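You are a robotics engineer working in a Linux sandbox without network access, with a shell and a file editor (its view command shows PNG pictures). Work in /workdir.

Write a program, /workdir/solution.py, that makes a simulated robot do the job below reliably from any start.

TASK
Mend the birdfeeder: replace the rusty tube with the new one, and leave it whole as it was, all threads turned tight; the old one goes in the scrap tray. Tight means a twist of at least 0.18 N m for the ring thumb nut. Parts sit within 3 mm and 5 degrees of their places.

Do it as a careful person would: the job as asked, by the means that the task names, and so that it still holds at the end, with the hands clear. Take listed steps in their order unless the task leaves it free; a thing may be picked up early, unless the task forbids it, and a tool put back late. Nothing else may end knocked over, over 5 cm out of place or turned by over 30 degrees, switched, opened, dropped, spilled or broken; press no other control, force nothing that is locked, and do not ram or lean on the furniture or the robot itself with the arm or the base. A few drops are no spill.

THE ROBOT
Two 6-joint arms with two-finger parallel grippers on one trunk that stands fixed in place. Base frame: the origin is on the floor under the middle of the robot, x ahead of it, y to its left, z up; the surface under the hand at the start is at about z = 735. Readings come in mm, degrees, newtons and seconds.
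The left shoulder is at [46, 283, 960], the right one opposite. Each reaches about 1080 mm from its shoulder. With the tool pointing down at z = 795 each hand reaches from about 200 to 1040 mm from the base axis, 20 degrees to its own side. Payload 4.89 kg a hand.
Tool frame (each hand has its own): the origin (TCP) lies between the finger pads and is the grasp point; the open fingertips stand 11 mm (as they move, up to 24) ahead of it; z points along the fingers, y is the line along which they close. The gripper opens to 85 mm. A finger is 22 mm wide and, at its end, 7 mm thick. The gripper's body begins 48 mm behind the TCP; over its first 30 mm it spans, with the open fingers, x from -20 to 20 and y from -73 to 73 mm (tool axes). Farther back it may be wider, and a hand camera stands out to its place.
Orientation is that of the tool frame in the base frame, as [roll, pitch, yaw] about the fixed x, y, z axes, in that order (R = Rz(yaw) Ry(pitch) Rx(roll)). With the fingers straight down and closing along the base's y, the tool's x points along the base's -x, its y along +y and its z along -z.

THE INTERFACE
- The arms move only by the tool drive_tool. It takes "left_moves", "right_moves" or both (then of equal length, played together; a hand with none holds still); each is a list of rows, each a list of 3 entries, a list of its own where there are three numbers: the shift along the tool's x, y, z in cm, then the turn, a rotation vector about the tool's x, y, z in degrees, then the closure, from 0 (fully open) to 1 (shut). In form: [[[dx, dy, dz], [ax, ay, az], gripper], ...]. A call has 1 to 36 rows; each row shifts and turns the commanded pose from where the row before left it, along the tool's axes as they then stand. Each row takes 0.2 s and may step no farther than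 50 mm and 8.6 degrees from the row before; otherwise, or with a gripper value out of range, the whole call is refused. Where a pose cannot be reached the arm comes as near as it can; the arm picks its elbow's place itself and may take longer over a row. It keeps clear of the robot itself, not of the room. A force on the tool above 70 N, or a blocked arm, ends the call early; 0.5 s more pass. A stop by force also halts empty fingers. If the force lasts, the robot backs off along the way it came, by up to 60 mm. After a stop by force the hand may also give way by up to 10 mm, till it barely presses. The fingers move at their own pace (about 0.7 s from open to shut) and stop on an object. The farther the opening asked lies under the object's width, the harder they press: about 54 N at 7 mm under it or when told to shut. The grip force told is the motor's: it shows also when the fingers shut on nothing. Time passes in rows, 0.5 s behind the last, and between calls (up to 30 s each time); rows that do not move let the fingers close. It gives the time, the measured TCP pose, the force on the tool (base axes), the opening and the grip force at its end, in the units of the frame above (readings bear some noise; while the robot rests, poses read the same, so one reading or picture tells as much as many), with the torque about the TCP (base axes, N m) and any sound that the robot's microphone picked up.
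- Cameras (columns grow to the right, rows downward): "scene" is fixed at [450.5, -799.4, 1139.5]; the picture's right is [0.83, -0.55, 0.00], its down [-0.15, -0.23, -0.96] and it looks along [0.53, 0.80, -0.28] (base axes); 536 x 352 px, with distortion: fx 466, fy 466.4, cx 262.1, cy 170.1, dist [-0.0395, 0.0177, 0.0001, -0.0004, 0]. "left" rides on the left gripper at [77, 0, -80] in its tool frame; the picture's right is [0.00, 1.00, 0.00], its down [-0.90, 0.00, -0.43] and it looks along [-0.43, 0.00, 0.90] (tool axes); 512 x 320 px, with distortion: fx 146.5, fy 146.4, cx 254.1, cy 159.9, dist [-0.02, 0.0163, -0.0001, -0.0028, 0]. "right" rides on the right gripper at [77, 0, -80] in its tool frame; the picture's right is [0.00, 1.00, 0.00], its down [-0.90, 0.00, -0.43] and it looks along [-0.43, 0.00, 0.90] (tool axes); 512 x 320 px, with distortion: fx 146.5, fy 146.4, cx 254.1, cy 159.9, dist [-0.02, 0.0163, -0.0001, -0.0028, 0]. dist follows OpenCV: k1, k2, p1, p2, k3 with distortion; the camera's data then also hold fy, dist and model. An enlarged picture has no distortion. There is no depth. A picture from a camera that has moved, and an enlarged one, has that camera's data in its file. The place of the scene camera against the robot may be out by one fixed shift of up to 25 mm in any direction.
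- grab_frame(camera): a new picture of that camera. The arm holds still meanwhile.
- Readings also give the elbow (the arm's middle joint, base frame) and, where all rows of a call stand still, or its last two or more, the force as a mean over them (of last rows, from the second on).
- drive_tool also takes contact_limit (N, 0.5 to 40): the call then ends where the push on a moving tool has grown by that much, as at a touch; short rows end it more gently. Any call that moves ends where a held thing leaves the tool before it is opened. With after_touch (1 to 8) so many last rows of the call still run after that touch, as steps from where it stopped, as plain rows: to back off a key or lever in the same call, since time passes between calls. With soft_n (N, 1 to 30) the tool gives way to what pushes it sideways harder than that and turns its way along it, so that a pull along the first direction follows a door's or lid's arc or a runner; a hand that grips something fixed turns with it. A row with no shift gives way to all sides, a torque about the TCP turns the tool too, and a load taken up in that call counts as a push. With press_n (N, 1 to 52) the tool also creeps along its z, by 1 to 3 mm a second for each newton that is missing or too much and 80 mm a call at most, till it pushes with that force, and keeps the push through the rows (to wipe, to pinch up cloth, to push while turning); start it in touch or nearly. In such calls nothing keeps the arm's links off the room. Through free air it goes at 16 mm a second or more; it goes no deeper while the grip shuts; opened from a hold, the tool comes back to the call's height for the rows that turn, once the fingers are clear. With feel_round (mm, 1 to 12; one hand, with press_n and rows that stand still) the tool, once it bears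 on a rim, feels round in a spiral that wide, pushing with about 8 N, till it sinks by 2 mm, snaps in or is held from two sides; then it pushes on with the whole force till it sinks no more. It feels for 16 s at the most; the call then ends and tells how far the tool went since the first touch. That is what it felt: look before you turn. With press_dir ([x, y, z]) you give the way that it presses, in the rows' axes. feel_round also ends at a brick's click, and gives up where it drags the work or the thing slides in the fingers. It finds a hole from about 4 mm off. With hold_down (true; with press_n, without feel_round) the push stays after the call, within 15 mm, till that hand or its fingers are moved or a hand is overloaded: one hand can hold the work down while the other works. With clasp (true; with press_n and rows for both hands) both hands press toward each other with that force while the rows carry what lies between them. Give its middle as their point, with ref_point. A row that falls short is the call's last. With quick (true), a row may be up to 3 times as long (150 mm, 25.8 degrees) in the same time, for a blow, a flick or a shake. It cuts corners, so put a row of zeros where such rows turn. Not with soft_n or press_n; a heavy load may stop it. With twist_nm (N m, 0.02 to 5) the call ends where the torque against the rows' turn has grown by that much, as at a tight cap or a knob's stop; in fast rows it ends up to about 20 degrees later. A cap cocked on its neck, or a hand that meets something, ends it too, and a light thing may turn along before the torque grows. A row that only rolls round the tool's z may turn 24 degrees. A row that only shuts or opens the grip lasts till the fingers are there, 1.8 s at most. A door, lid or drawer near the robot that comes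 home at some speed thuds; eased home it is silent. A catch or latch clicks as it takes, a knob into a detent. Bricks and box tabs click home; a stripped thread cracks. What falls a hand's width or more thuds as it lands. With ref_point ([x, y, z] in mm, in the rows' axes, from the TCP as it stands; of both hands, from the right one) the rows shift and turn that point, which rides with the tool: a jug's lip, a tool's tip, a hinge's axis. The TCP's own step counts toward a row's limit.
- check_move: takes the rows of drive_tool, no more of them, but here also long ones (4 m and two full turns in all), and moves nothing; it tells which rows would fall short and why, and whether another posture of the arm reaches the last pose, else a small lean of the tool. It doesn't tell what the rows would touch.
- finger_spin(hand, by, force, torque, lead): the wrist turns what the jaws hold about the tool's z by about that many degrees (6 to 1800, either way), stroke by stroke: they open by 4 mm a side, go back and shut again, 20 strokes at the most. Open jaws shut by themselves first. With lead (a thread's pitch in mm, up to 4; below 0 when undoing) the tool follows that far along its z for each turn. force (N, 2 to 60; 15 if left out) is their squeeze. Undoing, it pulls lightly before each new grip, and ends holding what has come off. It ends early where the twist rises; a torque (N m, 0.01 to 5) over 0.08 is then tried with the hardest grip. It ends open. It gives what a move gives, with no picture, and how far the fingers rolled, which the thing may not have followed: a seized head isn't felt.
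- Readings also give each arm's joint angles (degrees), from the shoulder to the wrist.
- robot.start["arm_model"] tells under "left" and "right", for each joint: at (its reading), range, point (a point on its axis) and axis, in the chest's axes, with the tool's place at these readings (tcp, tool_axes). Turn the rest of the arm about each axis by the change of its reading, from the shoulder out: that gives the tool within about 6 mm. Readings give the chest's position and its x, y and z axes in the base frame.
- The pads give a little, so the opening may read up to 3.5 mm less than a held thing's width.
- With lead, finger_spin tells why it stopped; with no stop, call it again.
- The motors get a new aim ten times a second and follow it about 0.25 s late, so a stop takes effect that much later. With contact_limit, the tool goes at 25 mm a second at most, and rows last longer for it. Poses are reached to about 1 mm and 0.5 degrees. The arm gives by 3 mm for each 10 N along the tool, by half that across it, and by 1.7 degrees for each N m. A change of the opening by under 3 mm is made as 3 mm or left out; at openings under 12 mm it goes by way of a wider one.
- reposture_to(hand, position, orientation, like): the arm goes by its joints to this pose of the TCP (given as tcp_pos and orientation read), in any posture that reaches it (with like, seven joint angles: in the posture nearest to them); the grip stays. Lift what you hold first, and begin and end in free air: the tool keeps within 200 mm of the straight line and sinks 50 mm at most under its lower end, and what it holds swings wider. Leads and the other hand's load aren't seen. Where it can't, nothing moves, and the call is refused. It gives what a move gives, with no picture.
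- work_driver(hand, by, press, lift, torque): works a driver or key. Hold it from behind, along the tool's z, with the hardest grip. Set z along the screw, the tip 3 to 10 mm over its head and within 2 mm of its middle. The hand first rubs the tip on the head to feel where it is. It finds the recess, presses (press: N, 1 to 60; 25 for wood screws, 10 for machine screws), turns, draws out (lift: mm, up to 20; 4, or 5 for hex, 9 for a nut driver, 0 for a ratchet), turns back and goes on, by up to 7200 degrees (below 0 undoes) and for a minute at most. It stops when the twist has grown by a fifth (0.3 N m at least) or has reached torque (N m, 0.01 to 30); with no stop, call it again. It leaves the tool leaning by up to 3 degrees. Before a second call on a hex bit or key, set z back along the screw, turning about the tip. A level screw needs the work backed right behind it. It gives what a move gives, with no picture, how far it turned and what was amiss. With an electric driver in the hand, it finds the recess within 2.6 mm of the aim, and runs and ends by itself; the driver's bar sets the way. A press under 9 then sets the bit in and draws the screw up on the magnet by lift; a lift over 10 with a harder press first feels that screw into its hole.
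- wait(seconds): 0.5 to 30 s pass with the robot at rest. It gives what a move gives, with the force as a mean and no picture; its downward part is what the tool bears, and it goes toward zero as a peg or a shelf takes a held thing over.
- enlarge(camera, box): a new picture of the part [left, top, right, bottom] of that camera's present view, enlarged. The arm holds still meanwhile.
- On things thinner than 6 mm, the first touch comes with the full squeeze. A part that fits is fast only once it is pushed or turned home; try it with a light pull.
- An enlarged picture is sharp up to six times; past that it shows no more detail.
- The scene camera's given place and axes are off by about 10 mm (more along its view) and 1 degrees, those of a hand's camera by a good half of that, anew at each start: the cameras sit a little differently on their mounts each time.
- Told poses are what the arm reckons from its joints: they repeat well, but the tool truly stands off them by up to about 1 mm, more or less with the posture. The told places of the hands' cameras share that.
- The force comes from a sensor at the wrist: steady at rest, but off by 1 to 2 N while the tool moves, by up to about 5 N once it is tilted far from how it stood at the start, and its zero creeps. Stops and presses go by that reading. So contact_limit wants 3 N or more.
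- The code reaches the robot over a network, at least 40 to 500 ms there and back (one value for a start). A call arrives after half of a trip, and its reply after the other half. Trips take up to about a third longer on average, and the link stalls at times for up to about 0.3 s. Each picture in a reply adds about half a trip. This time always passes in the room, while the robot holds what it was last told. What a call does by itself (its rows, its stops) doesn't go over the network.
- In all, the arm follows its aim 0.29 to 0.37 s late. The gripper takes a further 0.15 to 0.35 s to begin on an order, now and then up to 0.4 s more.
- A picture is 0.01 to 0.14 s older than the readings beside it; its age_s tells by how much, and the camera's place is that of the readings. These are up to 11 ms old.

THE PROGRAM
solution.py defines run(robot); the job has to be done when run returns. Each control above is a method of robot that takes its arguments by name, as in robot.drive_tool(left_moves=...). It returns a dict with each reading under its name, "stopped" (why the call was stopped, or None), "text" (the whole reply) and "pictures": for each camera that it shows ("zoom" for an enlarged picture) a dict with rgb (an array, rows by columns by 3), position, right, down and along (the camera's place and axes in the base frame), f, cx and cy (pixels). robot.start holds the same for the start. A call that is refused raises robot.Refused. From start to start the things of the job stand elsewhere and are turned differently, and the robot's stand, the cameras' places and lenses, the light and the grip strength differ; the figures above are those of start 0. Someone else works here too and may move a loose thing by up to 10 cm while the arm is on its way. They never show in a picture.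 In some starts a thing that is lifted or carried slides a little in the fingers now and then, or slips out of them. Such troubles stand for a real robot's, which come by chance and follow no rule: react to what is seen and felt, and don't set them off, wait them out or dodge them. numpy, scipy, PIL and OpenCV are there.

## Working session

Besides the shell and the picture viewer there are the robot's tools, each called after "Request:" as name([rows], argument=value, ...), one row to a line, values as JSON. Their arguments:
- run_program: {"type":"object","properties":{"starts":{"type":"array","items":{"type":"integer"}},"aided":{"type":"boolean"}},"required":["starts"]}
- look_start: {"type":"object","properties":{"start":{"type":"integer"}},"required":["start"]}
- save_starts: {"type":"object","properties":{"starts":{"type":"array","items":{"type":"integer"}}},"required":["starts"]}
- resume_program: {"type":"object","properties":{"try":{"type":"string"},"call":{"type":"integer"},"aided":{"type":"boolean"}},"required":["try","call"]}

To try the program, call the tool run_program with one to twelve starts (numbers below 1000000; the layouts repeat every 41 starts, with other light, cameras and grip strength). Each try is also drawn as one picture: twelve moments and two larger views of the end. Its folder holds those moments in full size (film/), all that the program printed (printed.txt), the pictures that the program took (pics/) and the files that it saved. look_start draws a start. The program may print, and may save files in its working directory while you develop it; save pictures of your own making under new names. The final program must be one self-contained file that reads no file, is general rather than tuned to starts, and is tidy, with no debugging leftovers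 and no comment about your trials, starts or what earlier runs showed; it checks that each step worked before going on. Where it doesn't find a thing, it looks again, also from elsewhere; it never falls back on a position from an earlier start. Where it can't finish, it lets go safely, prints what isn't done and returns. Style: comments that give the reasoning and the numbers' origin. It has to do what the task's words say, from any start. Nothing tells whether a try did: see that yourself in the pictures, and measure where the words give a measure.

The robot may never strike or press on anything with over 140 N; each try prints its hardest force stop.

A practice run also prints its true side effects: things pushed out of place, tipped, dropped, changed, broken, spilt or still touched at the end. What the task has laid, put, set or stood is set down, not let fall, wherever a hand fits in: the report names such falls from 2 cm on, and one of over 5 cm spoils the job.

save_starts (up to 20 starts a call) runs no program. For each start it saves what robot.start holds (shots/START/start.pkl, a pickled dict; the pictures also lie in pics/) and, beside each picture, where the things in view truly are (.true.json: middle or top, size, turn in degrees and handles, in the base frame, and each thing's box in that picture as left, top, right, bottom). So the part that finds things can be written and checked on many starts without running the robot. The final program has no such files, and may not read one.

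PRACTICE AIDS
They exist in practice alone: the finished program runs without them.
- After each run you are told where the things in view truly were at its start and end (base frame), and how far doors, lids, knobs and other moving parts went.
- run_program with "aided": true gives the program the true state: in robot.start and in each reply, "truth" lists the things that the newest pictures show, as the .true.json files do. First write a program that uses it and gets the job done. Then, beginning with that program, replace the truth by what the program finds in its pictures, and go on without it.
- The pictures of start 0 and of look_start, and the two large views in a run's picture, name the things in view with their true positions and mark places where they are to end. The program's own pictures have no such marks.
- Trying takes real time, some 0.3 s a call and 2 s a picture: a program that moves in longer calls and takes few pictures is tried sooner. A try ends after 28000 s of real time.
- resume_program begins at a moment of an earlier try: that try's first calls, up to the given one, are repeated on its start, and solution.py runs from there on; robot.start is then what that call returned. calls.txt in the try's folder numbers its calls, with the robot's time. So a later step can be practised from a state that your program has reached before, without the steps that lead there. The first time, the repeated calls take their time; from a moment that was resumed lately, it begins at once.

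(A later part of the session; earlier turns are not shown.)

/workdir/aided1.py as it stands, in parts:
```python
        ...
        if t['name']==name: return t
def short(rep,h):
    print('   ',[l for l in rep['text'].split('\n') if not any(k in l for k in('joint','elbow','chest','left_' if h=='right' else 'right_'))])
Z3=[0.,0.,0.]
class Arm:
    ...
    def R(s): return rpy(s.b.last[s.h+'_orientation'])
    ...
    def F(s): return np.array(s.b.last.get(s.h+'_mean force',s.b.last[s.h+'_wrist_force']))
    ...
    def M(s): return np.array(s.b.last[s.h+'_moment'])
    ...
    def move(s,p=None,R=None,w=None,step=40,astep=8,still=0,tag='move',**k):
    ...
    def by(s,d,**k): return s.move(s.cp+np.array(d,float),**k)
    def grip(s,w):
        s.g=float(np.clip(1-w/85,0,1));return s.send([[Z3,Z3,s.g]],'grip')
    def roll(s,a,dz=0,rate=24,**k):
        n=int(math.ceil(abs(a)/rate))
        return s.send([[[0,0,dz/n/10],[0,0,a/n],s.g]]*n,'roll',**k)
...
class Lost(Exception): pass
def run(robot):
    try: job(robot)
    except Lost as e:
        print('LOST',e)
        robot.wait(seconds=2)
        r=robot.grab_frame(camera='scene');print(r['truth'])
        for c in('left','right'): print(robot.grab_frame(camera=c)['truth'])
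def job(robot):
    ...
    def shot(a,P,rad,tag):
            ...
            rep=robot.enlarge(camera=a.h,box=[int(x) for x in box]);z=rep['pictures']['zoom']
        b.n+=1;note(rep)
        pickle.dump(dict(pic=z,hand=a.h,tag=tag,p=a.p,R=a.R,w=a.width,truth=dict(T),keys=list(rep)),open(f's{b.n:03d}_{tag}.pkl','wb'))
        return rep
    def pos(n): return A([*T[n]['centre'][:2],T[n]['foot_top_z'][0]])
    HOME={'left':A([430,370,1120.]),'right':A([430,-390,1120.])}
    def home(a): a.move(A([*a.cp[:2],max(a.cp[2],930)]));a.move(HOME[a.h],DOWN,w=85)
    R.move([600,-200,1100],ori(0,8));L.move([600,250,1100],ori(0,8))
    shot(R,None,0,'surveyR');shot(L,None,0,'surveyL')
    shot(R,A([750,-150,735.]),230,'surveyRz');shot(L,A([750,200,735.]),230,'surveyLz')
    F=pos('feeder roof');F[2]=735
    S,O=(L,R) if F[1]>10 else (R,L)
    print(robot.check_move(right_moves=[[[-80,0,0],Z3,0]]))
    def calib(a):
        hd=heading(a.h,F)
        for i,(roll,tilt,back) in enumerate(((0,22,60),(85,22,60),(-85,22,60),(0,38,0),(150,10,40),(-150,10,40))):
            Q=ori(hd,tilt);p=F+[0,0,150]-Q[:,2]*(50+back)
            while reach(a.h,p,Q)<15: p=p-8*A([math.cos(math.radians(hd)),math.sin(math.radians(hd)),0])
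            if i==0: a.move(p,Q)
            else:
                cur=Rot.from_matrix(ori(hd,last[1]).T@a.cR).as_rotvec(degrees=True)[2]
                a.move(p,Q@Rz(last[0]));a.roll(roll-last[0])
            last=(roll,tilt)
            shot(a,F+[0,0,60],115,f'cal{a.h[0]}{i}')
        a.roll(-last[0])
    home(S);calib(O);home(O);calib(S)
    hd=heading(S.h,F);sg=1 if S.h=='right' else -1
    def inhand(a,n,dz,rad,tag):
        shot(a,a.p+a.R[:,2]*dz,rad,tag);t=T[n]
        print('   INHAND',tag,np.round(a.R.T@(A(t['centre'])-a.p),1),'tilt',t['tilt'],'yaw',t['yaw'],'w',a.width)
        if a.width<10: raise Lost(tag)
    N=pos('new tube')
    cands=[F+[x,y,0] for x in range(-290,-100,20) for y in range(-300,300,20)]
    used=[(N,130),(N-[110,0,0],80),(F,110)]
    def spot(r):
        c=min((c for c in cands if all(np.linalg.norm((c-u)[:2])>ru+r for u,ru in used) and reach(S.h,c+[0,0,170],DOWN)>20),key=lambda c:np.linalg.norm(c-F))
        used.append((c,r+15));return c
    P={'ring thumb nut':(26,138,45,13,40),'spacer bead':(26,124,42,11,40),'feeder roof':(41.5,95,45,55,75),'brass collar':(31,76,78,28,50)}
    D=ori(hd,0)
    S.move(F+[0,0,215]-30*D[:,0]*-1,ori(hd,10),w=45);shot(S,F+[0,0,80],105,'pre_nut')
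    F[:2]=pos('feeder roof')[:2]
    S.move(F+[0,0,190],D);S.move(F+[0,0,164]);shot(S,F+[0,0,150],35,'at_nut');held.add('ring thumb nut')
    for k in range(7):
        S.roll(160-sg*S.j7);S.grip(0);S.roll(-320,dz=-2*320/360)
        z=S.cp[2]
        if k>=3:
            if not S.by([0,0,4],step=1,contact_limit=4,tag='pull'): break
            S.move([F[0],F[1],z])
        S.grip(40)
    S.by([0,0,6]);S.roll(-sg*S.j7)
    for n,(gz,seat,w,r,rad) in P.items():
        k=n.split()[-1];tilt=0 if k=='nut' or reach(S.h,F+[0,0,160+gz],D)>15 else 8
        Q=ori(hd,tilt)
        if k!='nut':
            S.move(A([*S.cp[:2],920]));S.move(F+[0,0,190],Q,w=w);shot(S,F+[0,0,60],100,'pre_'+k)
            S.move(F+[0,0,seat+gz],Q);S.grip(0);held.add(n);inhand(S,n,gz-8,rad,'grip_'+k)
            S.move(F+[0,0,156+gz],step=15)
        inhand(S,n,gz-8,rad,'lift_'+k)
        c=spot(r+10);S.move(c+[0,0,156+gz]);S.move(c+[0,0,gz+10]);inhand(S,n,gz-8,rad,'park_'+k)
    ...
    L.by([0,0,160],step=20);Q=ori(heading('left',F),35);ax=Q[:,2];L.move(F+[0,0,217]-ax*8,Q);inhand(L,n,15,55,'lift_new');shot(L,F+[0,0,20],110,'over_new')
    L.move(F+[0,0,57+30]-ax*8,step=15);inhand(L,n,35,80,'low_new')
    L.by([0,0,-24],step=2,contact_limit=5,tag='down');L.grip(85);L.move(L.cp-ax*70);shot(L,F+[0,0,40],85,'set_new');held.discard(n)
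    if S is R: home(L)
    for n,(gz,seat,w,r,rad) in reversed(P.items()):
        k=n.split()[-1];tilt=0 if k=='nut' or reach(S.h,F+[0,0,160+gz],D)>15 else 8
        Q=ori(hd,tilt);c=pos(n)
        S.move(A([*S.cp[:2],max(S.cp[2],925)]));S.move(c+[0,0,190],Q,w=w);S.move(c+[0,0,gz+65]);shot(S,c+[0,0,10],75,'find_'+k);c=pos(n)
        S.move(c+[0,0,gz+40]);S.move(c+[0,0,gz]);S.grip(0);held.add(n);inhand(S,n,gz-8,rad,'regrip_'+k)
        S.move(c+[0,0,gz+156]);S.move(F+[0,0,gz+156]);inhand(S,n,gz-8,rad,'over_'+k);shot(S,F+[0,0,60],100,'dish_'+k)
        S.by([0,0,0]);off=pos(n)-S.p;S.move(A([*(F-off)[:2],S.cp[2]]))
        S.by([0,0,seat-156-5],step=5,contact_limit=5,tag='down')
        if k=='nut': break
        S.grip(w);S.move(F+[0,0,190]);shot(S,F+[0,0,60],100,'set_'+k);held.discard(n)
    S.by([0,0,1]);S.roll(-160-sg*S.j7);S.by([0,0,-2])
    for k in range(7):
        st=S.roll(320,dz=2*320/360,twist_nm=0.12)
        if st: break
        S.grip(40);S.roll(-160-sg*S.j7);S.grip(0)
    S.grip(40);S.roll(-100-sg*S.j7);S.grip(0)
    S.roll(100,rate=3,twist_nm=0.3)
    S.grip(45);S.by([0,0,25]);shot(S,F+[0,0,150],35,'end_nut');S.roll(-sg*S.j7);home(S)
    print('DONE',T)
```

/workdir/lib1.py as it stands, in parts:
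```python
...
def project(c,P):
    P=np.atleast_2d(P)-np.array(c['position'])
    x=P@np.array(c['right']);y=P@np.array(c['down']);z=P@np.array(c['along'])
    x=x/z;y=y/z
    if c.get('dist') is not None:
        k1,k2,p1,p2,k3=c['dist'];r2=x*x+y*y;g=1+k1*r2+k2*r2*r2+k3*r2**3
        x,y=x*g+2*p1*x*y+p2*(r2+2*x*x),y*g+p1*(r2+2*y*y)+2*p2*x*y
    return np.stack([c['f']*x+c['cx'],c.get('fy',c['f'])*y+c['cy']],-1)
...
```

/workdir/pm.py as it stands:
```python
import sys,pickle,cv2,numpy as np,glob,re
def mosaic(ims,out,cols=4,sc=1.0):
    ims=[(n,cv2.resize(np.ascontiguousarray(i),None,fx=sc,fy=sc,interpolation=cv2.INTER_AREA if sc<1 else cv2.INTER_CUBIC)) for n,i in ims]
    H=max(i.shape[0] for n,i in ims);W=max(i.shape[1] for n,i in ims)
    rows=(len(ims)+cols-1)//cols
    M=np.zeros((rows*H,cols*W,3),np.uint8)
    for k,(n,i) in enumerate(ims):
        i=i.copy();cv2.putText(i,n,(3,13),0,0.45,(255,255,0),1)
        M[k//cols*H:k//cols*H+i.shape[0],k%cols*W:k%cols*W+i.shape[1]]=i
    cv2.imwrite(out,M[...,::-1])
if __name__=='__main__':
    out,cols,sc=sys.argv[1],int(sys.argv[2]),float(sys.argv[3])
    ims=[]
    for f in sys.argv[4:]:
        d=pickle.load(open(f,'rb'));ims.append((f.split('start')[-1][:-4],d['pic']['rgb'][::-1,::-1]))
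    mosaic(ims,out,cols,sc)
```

View /workdir/v/a.png

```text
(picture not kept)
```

```bash
cd /workdir; python pm.py v/a.png 5 0.72 runs/011_start17/s0{23,25,26,27,28,29,30,31,32,33,34,36,37,38,39,40,42,43,44,45,46,47,48,49,50}_*.pkl;  python pm.py v/b.png 5 0.72 runs/011_start17/s0{51..70}_*.pkl
```

```text
(no output)
```

View /workdir/v/a.png

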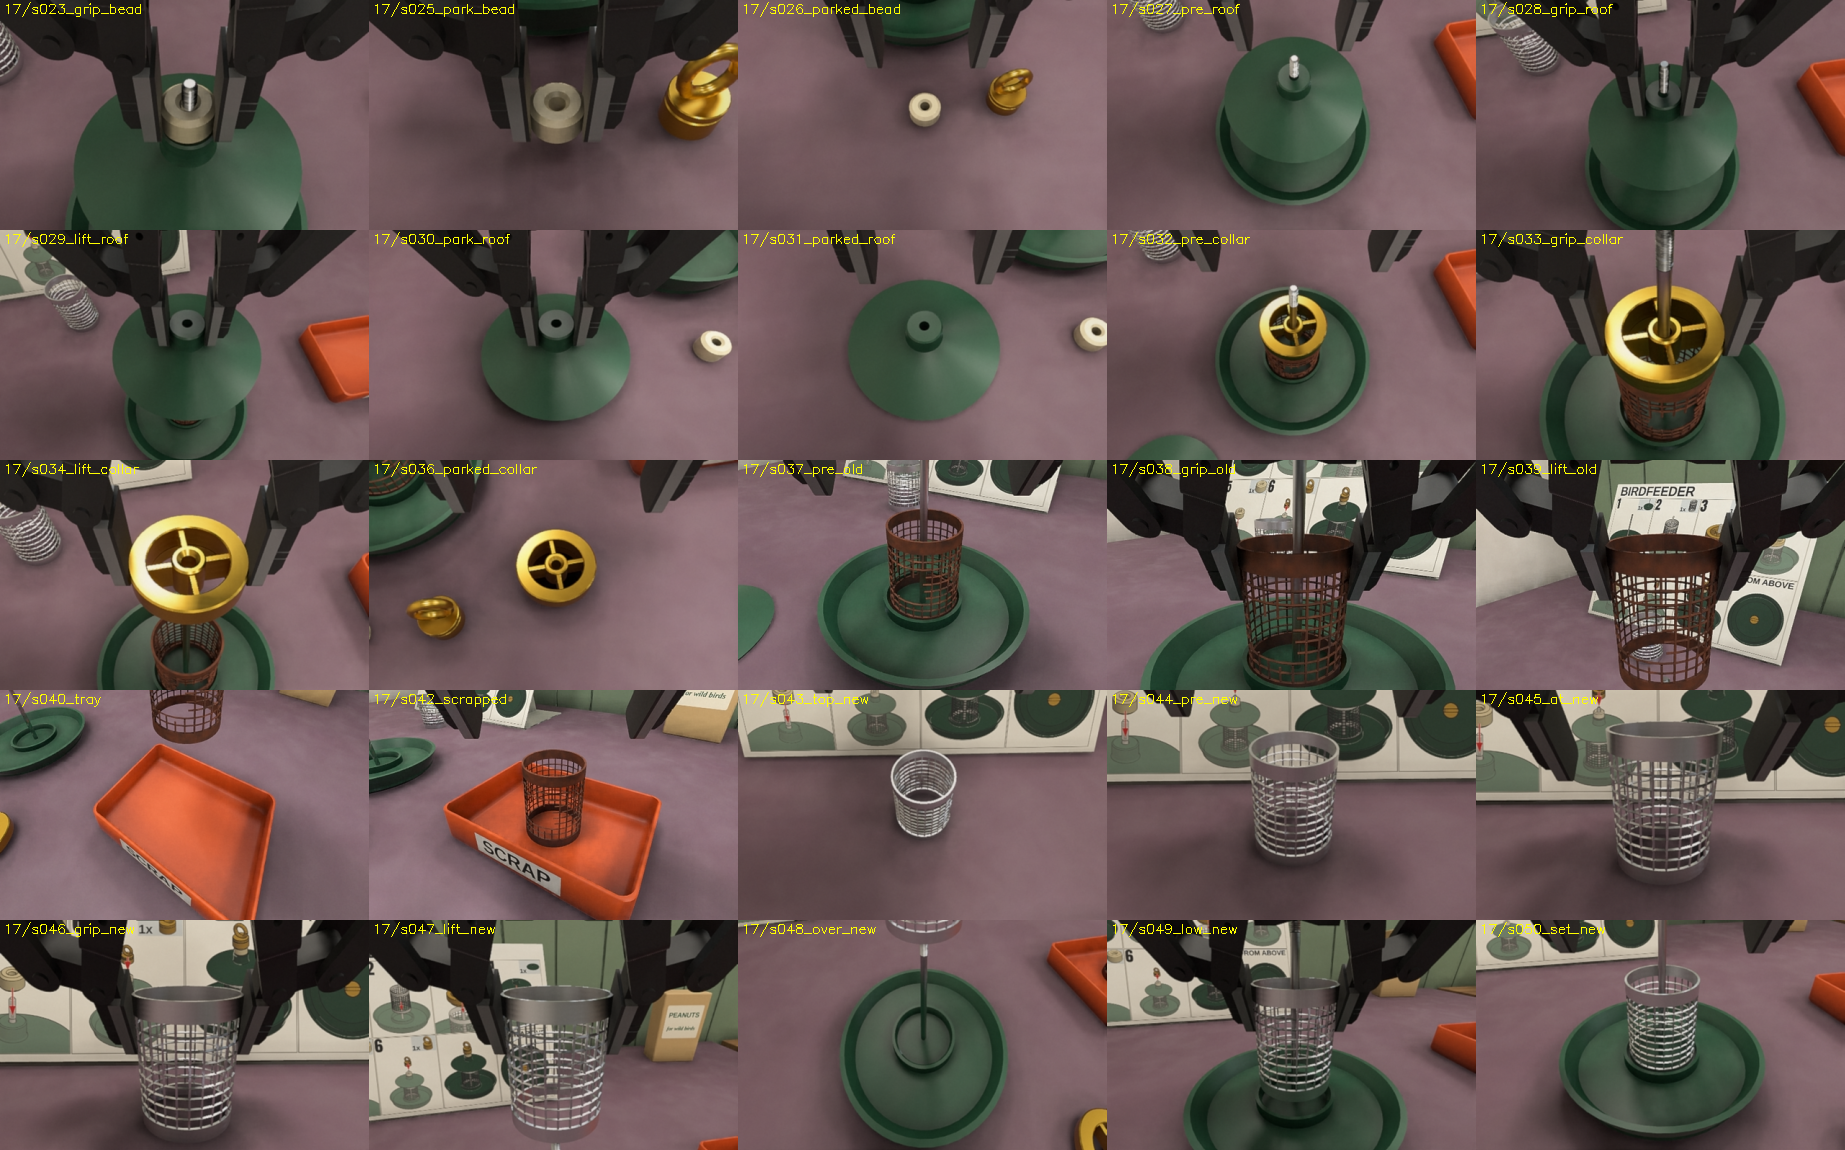

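View /workdir/v/b.png

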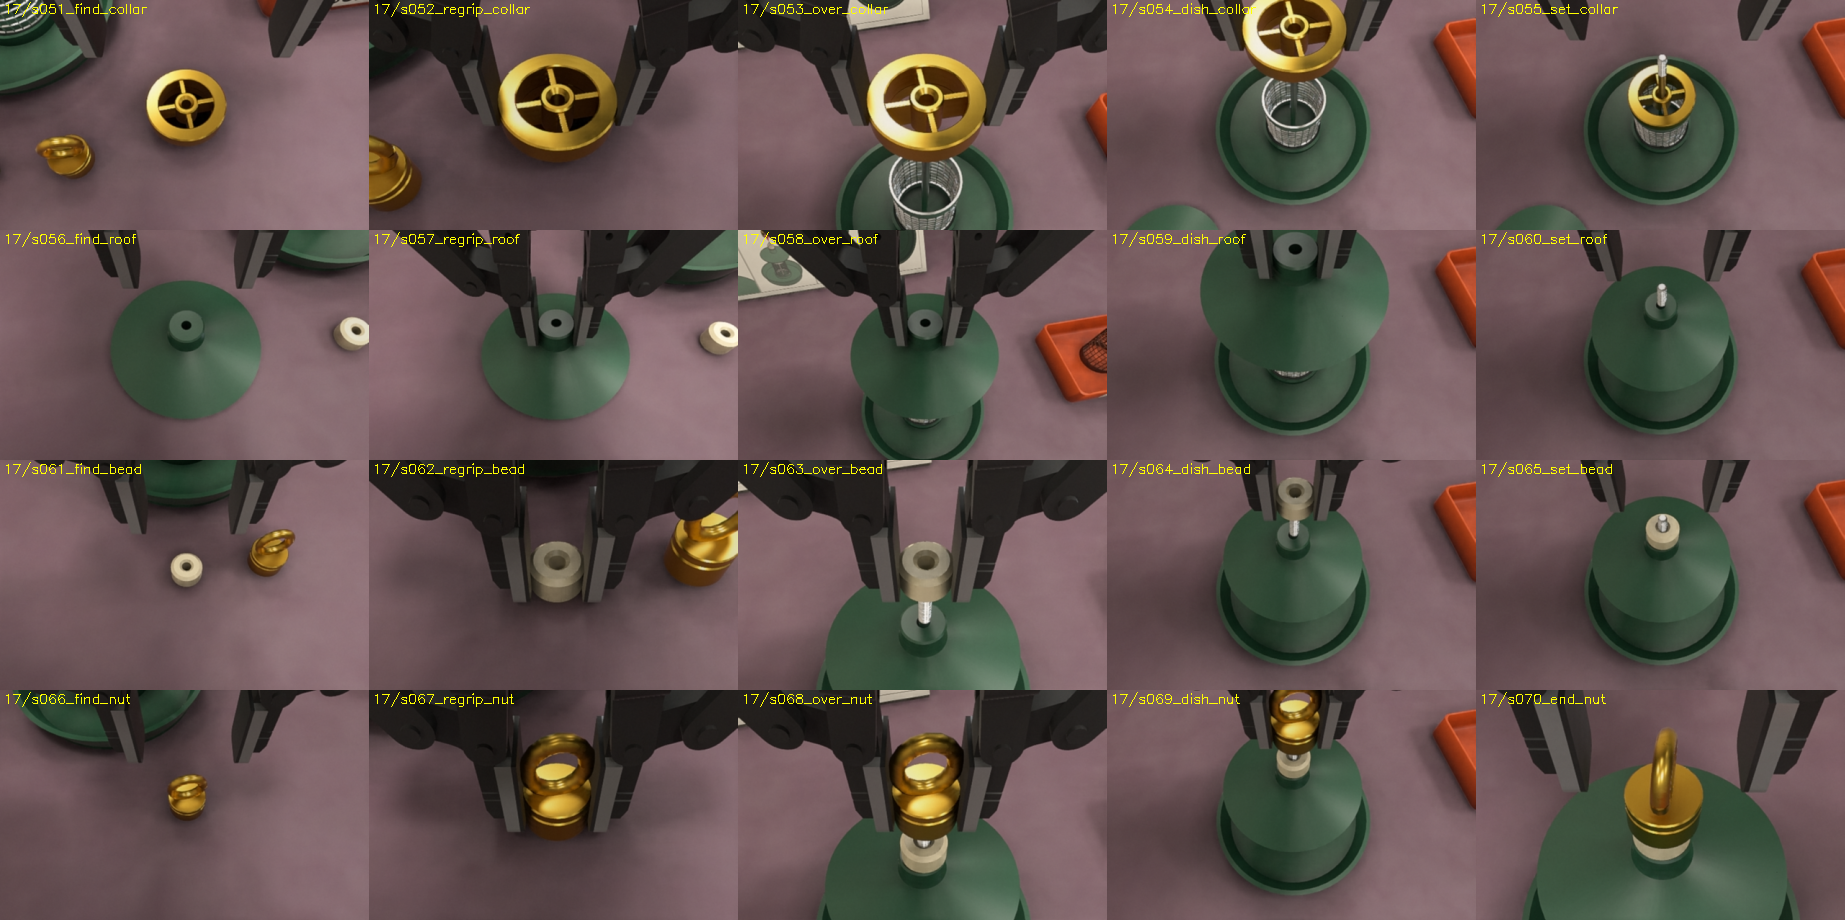

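```bash
cd /workdir; cat > cs.py <<'E'
import pickle,glob,numpy as np,cv2
from lib1 import project
A=np.array
def ld(s,t): return pickle.load(open(glob.glob(f'runs/011_start{s}/s*_{t}.pkl')[0],'rb'))
def lc(x): x=x.astype(float)+4;return np.stack([np.log(x[...,0]/x[...,1]),np.log(x[...,2]/x[...,1]),x.mean(-1)],-1)
def samp(d,P):
    u=project(d['pic'],P).round().astype(int);im=d['pic']['rgb'];ok=(u[:,0]>=0)&(u[:,0]<512)&(u[:,1]>=0)&(u[:,1]<320);u=u[ok]
    return im[u[:,1],u[:,0]]
def disc(c,r0,r1,z,n=600):
    a=np.random.rand(n)*6.283;r=np.sqrt(np.random.uniform(r0*r0,r1*r1,n));return np.stack([c[0]+r*np.cos(a),c[1]+r*np.sin(a),np.full(n,z)],1)
def pr(n,x,t=None):
    l=lc(x)
    if t is not None: l=np.stack([l[:,0]-t[0],l[:,1]-t[1],l[:,2]/t[2]],1)
    q=np.percentile(l,[5,50,95],axis=0);print(f'  {n:8s}',' | '.join(' '.join(f'{v:6.2f}' for v in q[:,k]) for k in range(3)));return q[1]
for s in (0,1,11,17,22,37):
    print('start',s)
    for tag,n,r0,r1,z in (('parked_bead','spacer bead',0,6,742),('parked_roof','feeder roof',15,45,740),('parked_nut','ring thumb nut',0,8,745),('parked_collar','brass collar',21,25,754)):
        d=ld(s,tag);c=d['truth'][n]['centre'];x=samp(d,disc(c,62,70,735));t=np.median(lc(x),0);print('  table',np.round(t,2),end='')
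        pr(tag[7:],samp(d,disc(c,r0,r1,z)),t)
d=ld(0,'parked_bead');print({k:v for k,v in d['pic'].items() if k!='rgb'});print(d['truth']['spacer bead']);print({k:v for k,v in ld(0,'surveyR')['pic'].items() if k!='rgb'})
E
python cs.py
```

```text
start 0
  table [  0.24   0.   100.  ]  bead      -0.17  -0.15  -0.07 |  -0.47  -0.25  -0.21 |   0.38   1.61   2.09
  table [2.4000e-01 2.0000e-02 1.2033e+02]  roof      -0.69  -0.55  -0.43 |  -0.36  -0.29  -0.24 |   0.57   0.71   0.93
  table [2.3000e-01 1.0000e-02 1.0333e+02]  nut       -0.06   0.11   0.29 |  -2.87  -1.31  -0.80 |   0.55   0.88   1.54
  table [2.500e-01 1.000e-02 9.833e+01]  collar    -0.19  -0.00   0.16 |  -1.27  -0.91  -0.01 |   0.06   1.07   1.91
start 1
  table [1.9000e-01 8.0000e-02 1.0683e+02]  bead      -0.16  -0.13  -0.07 |  -0.43  -0.26  -0.23 |   0.44   1.59   2.14
  table [2.0000e-01 9.0000e-02 1.0167e+02]  roof      -0.67  -0.57  -0.36 |  -0.35  -0.31  -0.18 |   0.60   0.68   1.16
  table [1.900e-01 9.000e-02 9.767e+01]  nut       -0.02   0.08   0.27 |  -2.57  -1.20  -0.87 |   0.63   1.02   1.71
  table [2.0000e-01 9.0000e-02 1.2567e+02]  collar    -0.20   0.02   0.08 |  -1.14  -0.99  -0.32 |   0.68   1.12   1.88
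start 11
  table [2.9000e-01 1.0000e-02 1.1133e+02]  bead      -0.23  -0.20  -0.05 |  -0.41  -0.18  -0.16 |   0.50   1.93   2.10
  table [2.80e-01 2.00e-02 1.29e+02]  roof      -0.63  -0.56  -0.40 |  -0.33  -0.29  -0.19 |   0.65   0.70   1.03
  table [2.8000e-01 1.0000e-02 1.1067e+02]  nut       -0.08   0.09   0.31 |  -2.83  -1.30  -0.68 |   0.53   0.98   1.65
  table [2.8000e-01 3.0000e-02 1.2433e+02]  collar    -0.26   0.01   0.28 |  -1.22  -0.93  -0.03 |   0.21   1.04   1.86
start 17
  table [2.300e-01 3.000e-02 9.667e+01]  bead      -0.16  -0.15  -0.09 |  -0.30  -0.23  -0.22 |   1.06   1.89   2.08
  table [2.3000e-01 4.0000e-02 1.0317e+02]  roof      -0.62  -0.52  -0.42 |  -0.33  -0.29  -0.21 |   0.59   0.68   1.02
  table [2.300e-01 4.000e-02 9.433e+01]  nut        0.00   0.06   0.26 |  -2.72  -1.16  -0.85 |   0.55   1.18   1.51
  table [2.3000e-01 4.0000e-02 1.0667e+02]  collar    -0.21   0.02   0.23 |  -1.16  -0.91  -0.30 |   0.46   1.13   2.11
start 22
  table [2.0000e-01 4.0000e-02 1.1867e+02]  bead      -0.18  -0.15  -0.09 |  -0.37  -0.22  -0.21 |   0.47   1.90   2.04
  table [2.0000e-01 4.0000e-02 1.2167e+02]  roof      -0.64  -0.56  -0.37 |  -0.33  -0.28  -0.17 |   0.62   0.71   1.12
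  table [2.0000e-01 4.0000e-02 1.1483e+02]  nut       -0.01   0.06   0.24 |  -2.31  -1.15  -0.89 |   0.62   1.15   1.49
  table [2.0000e-01 5.0000e-02 1.2633e+02]  collar    -0.20   0.01   0.21 |  -1.50  -0.99  -0.07 |   0.44   1.31   2.02
start 37
  table [2.40e-01 6.00e-02 1.12e+02]  bead      -0.17  -0.16  -0.03 |  -0.46  -0.23  -0.22 |   0.42   1.82   2.02
  table [2.5000e-01 6.0000e-02 1.0233e+02]  roof      -0.62  -0.53  -0.47 |  -0.33  -0.30  -0.23 |   0.65   0.74   0.90
  table [2.500e-01 6.000e-02 9.633e+01]  nut        0.01   0.13   0.30 |  -2.70  -1.34  -0.90 |   0.55   0.85   1.35
  table [2.4000e-01 7.0000e-02 1.1667e+02]  collar    -0.18   0.02   0.05 |  -1.15  -1.08  -0.01 |   0.69   1.06   1.77
{'position': array([637.3,  -9.1, 901.1]), 'right': array([-0.331 ,  0.9437,  0.0026]), 'down': array([0.7891, 0.2753, 0.5492]), 'along': array([ 0.5176,  0.1838, -0.8357]), 'f': 374.1, 'cx': 255.9, 'cy': 188.0, 'age_s': 0.052}
{'name': 'spacer bead', 'centre': [719.0, 20.0, 742.0], 'size': [21.0, 22.0, 14.0], 'yaw': -90.0, 'tilt': 0, 'foot_top_z': [735.0, 749.0]}
{'position': array([ 512.4, -199.8, 1168.6]), 'right': array([3.1e-03, 1.0e+00, 4.0e-04]), 'down': array([ 0.834 , -0.0028,  0.5518]), 'along': array([ 0.5518, -0.0013, -0.834 ]), 'f': 146.5, 'cx': 254.1, 'cy': 159.9, 'fy': 146.4, 'dist': array([-0.02  ,  0.0163, -0.0001, -0.0028,  0.    ]), 'model': 'radial', 'age_s': 0.042}
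```

```bash
cd /workdir; cat > t.py <<'E'
import pickle,glob,numpy as np,cv2,math
from pm import mosaic
def ld(s,t): return pickle.load(open(glob.glob(f'runs/011_start{s}/s*_{t}.pkl')[0],'rb'))
ims=[]
for s in (0,1,11,17,22,37):
  for t in ('at_nut','end_nut'):
    d=ld(s,t);R=d['R'];n=d['truth']['ring thumb nut'];y=math.degrees(math.atan2(-R[1,0],-R[0,0]))
    print(s,t,n,round(y));ims.append((f"{s} {t} rel {(n['yaw']-y+90)%180-90:.0f}",d['pic']['rgb'][::-1,::-1][:,96:416]))
mosaic(ims,'v/a.png',6,0.9)
st=pickle.load(open('shots/0/start.pkl','rb'))
for j in st['arm_model']['left']['joints'] if 'joints' in st['arm_model']['left'] else st['arm_model']['left']: print(j)
E
python t.py
```

```text
0 at_nut {'name': 'ring thumb nut', 'centre': [850.0, 0.0, 893.0], 'size': [29.0, 26.0, 40.0], 'yaw': -90.0, 'tilt': 0, 'foot_top_z': [873.0, 913.0]} 19
0 end_nut {'name': 'ring thumb nut', 'centre': [850.0, 7.0, 893.0], 'size': [29.0, 26.0, 40.0], 'yaw': -106.0, 'tilt': 0, 'foot_top_z': [873.0, 913.0]} 91
1 at_nut {'name': 'ring thumb nut', 'centre': [850.0, 100.0, 893.0], 'size': [29.0, 26.0, 40.0], 'yaw': -90.0, 'tilt': 0, 'foot_top_z': [873.0, 913.0]} -13
1 end_nut {'name': 'ring thumb nut', 'centre': [850.0, 100.0, 893.0], 'size': [29.0, 26.0, 40.0], 'yaw': -15.0, 'tilt': 0, 'foot_top_z': [873.0, 913.0]} 71
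11 at_nut {'name': 'ring thumb nut', 'centre': [700.0, 150.0, 893.0], 'size': [29.0, 26.0, 40.0], 'yaw': -90.0, 'tilt': 0, 'foot_top_z': [873.0, 913.0]} -12
11 end_nut {'name': 'ring thumb nut', 'centre': [701.0, 149.0, 893.0], 'size': [29.0, 26.0, 40.0], 'yaw': -110.0, 'tilt': 0, 'foot_top_z': [873.0, 913.0]} 78
17 at_nut {'name': 'ring thumb nut', 'centre': [750.0, 150.0, 893.0], 'size': [29.0, 26.0, 40.0], 'yaw': -90.0, 'tilt': 0, 'foot_top_z': [873.0, 913.0]} -11
17 end_nut {'name': 'ring thumb nut', 'centre': [750.0, 150.0, 893.0], 'size': [29.0, 26.0, 40.0], 'yaw': -118.0, 'tilt': 0, 'foot_top_z': [873.0, 913.0]} 70
22 at_nut {'name': 'ring thumb nut', 'centre': [850.0, 150.0, 893.0], 'size': [29.0, 26.0, 40.0], 'yaw': -90.0, 'tilt': 0, 'foot_top_z': [873.0, 913.0]} -10
22 end_nut {'name': 'ring thumb nut', 'centre': [849.0, 150.0, 893.0], 'size': [29.0, 26.0, 40.0], 'yaw': -115.0, 'tilt': 0, 'foot_top_z': [873.0, 913.0]} 77
37 at_nut {'name': 'ring thumb nut', 'centre': [850.0, -50.0, 893.0], 'size': [29.0, 26.0, 40.0], 'yaw': -90.0, 'tilt': 0, 'foot_top_z': [873.0, 913.0]} 16
37 end_nut {'name': 'ring thumb nut', 'centre': [849.0, -49.0, 893.0], 'size': [29.0, 26.0, 40.0], 'yaw': 23.0, 'tilt': 0, 'foot_top_z': [873.0, 913.0]} 116
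at
range
point
axis
slides
tcp
tool_axes
```

View /workdir/v/a.png

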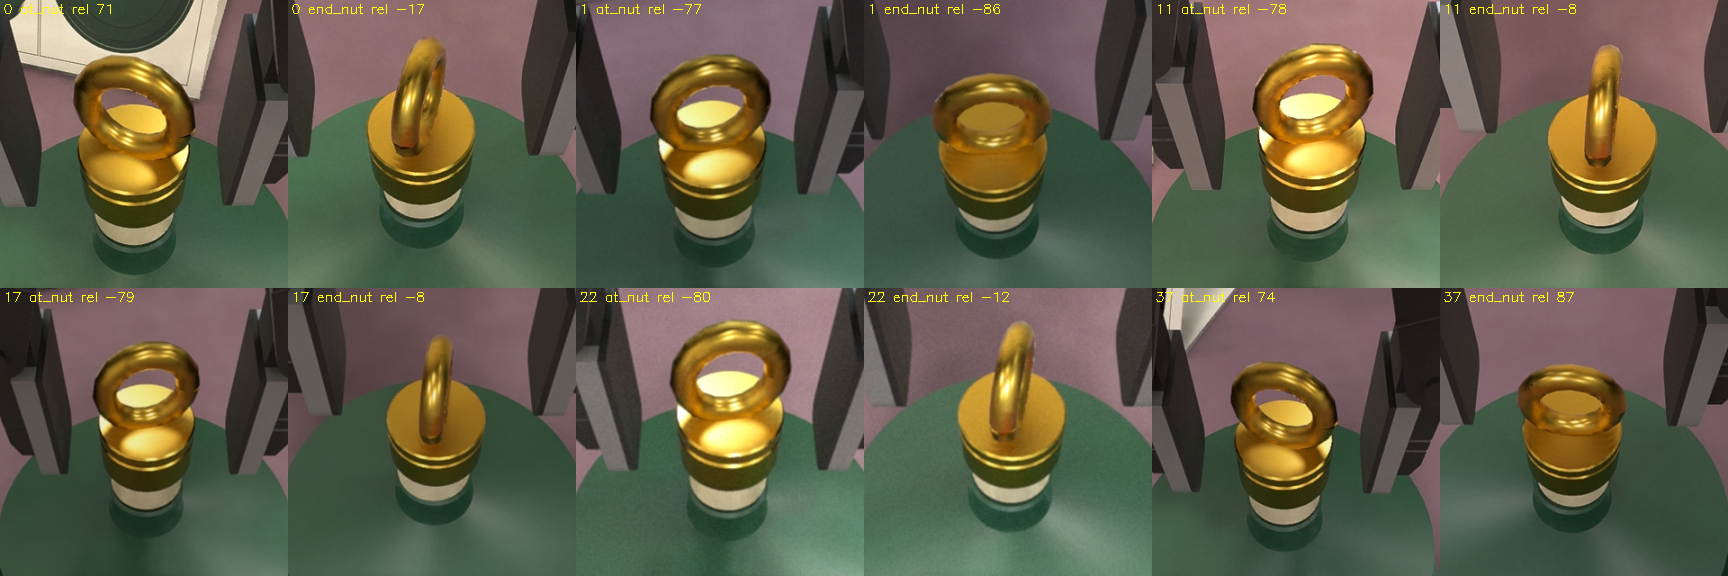

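```bash
cd /workdir; python - <<'E'
import pickle
st=pickle.load(open('shots/0/start.pkl','rb'))
print(st['arm_model']['left']['range'],st['arm_model']['right']['range'])
s=open('aided1.py').read()
s=s.replace("def short(rep,h):","LOG=open('log.txt','w');say=print\ndef print(*a): say(*a,file=LOG,flush=True)\ndef short(rep,h):")
s=s.replace("print('LOST',e)","print('LOST',e);say('LOST',e)")
s=s.replace("    shot(R,None,0,'surveyR');shot(L,None,0,'surveyL')\n","    shot(R,None,0,'surveyR');shot(L,None,0,'surveyL')\n")
s=s.replace("    print(robot.check_move(right_moves=[[[-80,0,0],Z3,0]]))\n","")
s=s.replace("home(S);calib(O);home(O);calib(S)","home(O)")
s=s.replace("'ring thumb nut':(26,138,45,13,40)","'ring thumb nut':(43,138,45,13,40)")
s=s.replace("if a.width<10: raise Lost(tag)","if a.width<(2.5 if 'nut' in n else 10): shot(a,None,0,'lost');raise Lost(tag)")
old=s[s.index("    S.move(F+[0,0,190],D);S.move(F+[0,0,164])"):s.index("    for n,(gz,seat,w,r,rad) in P.items():")]
new='''    def face(lo):
        yaw=math.degrees(math.atan2(-S.cR[1,0],-S.cR[0,0]));j=sg*S.j7
        S.roll(((j+yaw-T['ring thumb nut']['yaw'])-lo)%180+lo-j)
    def dish(tag): print('   DISH',tag,[(t['name'],t['centre'],t['yaw'],t['tilt']) for k,t in T.items() if 'dish' in k or 'nut' in k])
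    S.move(F+[0,0,200],D);face(10);S.move(F+[0,0,181]);shot(S,F+[0,0,150],35,'at_nut');held.add('ring thumb nut')
    for k in range(12):
        S.grip(0)
        if k==0: S.roll(-24,rate=6);S.roll(-156,dz=-1)
        else: S.roll(-180,dz=-1)
        z=S.cp[2]
        if k in(0,6): shot(S,F+[0,0,150],35,'turn_nut');dish('un')
        if k>=7:
            if not S.by([0,0,4],step=1,contact_limit=4,tag='pull'): break
            S.move([F[0],F[1],z])
        S.grip(40);S.roll(180)
    S.by([0,0,6]);S.roll(-sg*S.j7)
'''
s=s.replace(old,new)
s=s.replace("        S.move(c+[0,0,gz+40]);S.move(c+[0,0,gz]);","        S.move(c+[0,0,gz+40])\n        if k=='nut': face(-170)\n        S.move(c+[0,0,gz]);")
old=s[s.index("    S.by([0,0,1]);S.roll(-160"):s.index("    S.grip(45);S.by([0,0,25])")]
new='''    for k in range(12):
        st=S.roll(180,dz=1,twist_nm=0.12,rate=24 if k<6 else 12)
        if st: break
        S.grip(40);S.roll(-180);S.grip(0)
    S.by([0,0,0],still=2);shot(S,F+[0,0,150],35,'snug_nut');dish('snug')
    for k in range(12):
        S.roll(3);S.by([0,0,0],still=2)
        if abs(S.M[2])>0.33: break
    shot(S,F+[0,0,150],35,'tight_nut');dish('tight')
'''
s=s.replace(old,new)
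s=s.replace("print('DONE',T)","print('DONE',T);say('done')")
open('aided2.py','w').write(s);open('solution.py','w').write(s)
E
python -c "import ast;ast.parse(open('/workdir/solution.py').read())"; grep -n "sg\*S.j7" solution.py | wc -l; grep -m3 -n roll runs/011_start0/printed.txt
```

```text
[[-170.0, 170.0], [-95.0, 112.0], [0.0, 0.0], [2.0, 164.0], [-66.0, 273.0], [-170.0, 170.0], [-175.0, 175.0]] [[-170.0, 170.0], [-95.0, 112.0], [0.0, 0.0], [2.0, 164.0], [-66.0, 273.0], [-170.0, 170.0], [-175.0, 175.0]]
3
8:  17.9 l roll     p [811.1  14.1 986.6] e [-0.   0.4 -0.4] o [158.1, 1.9, 75.3] F [-0.6  0.1  0.9] M [-0.06 -0.04 -0.02] w 85.2 gf 0.1 j7 -85.0 
10:  22.8 l roll     p [811.1  13.8 987.3] e [-0.   0.1  0.3] o [-158.3, 1.8, -114.0] F [0.1 0.2 0.6] M [-0.06  0.05 -0.02] w 85.2 gf 0.0 j7 85.1 
12:  27.0 l roll     p [821.1  10.3 924.7] e [0.1 0.1 0.3] o [179.9, 37.9, 160.3] F [-0.5  0.   1.1] M [-0.06  0.03 -0.01] w 85.2 gf 0.0 j7 -0.2 
```

```bash
cd /workdir; sed -i 's/    S.by(\[0,0,6\]);S.roll(-sg\*S.j7)/    S.by([0,0,6]);S.roll(-90-sg*S.j7)/' aided2.py; grep -c "roll(-90-sg" aided2.py; cp aided2.py solution.py
```

```text
1
```

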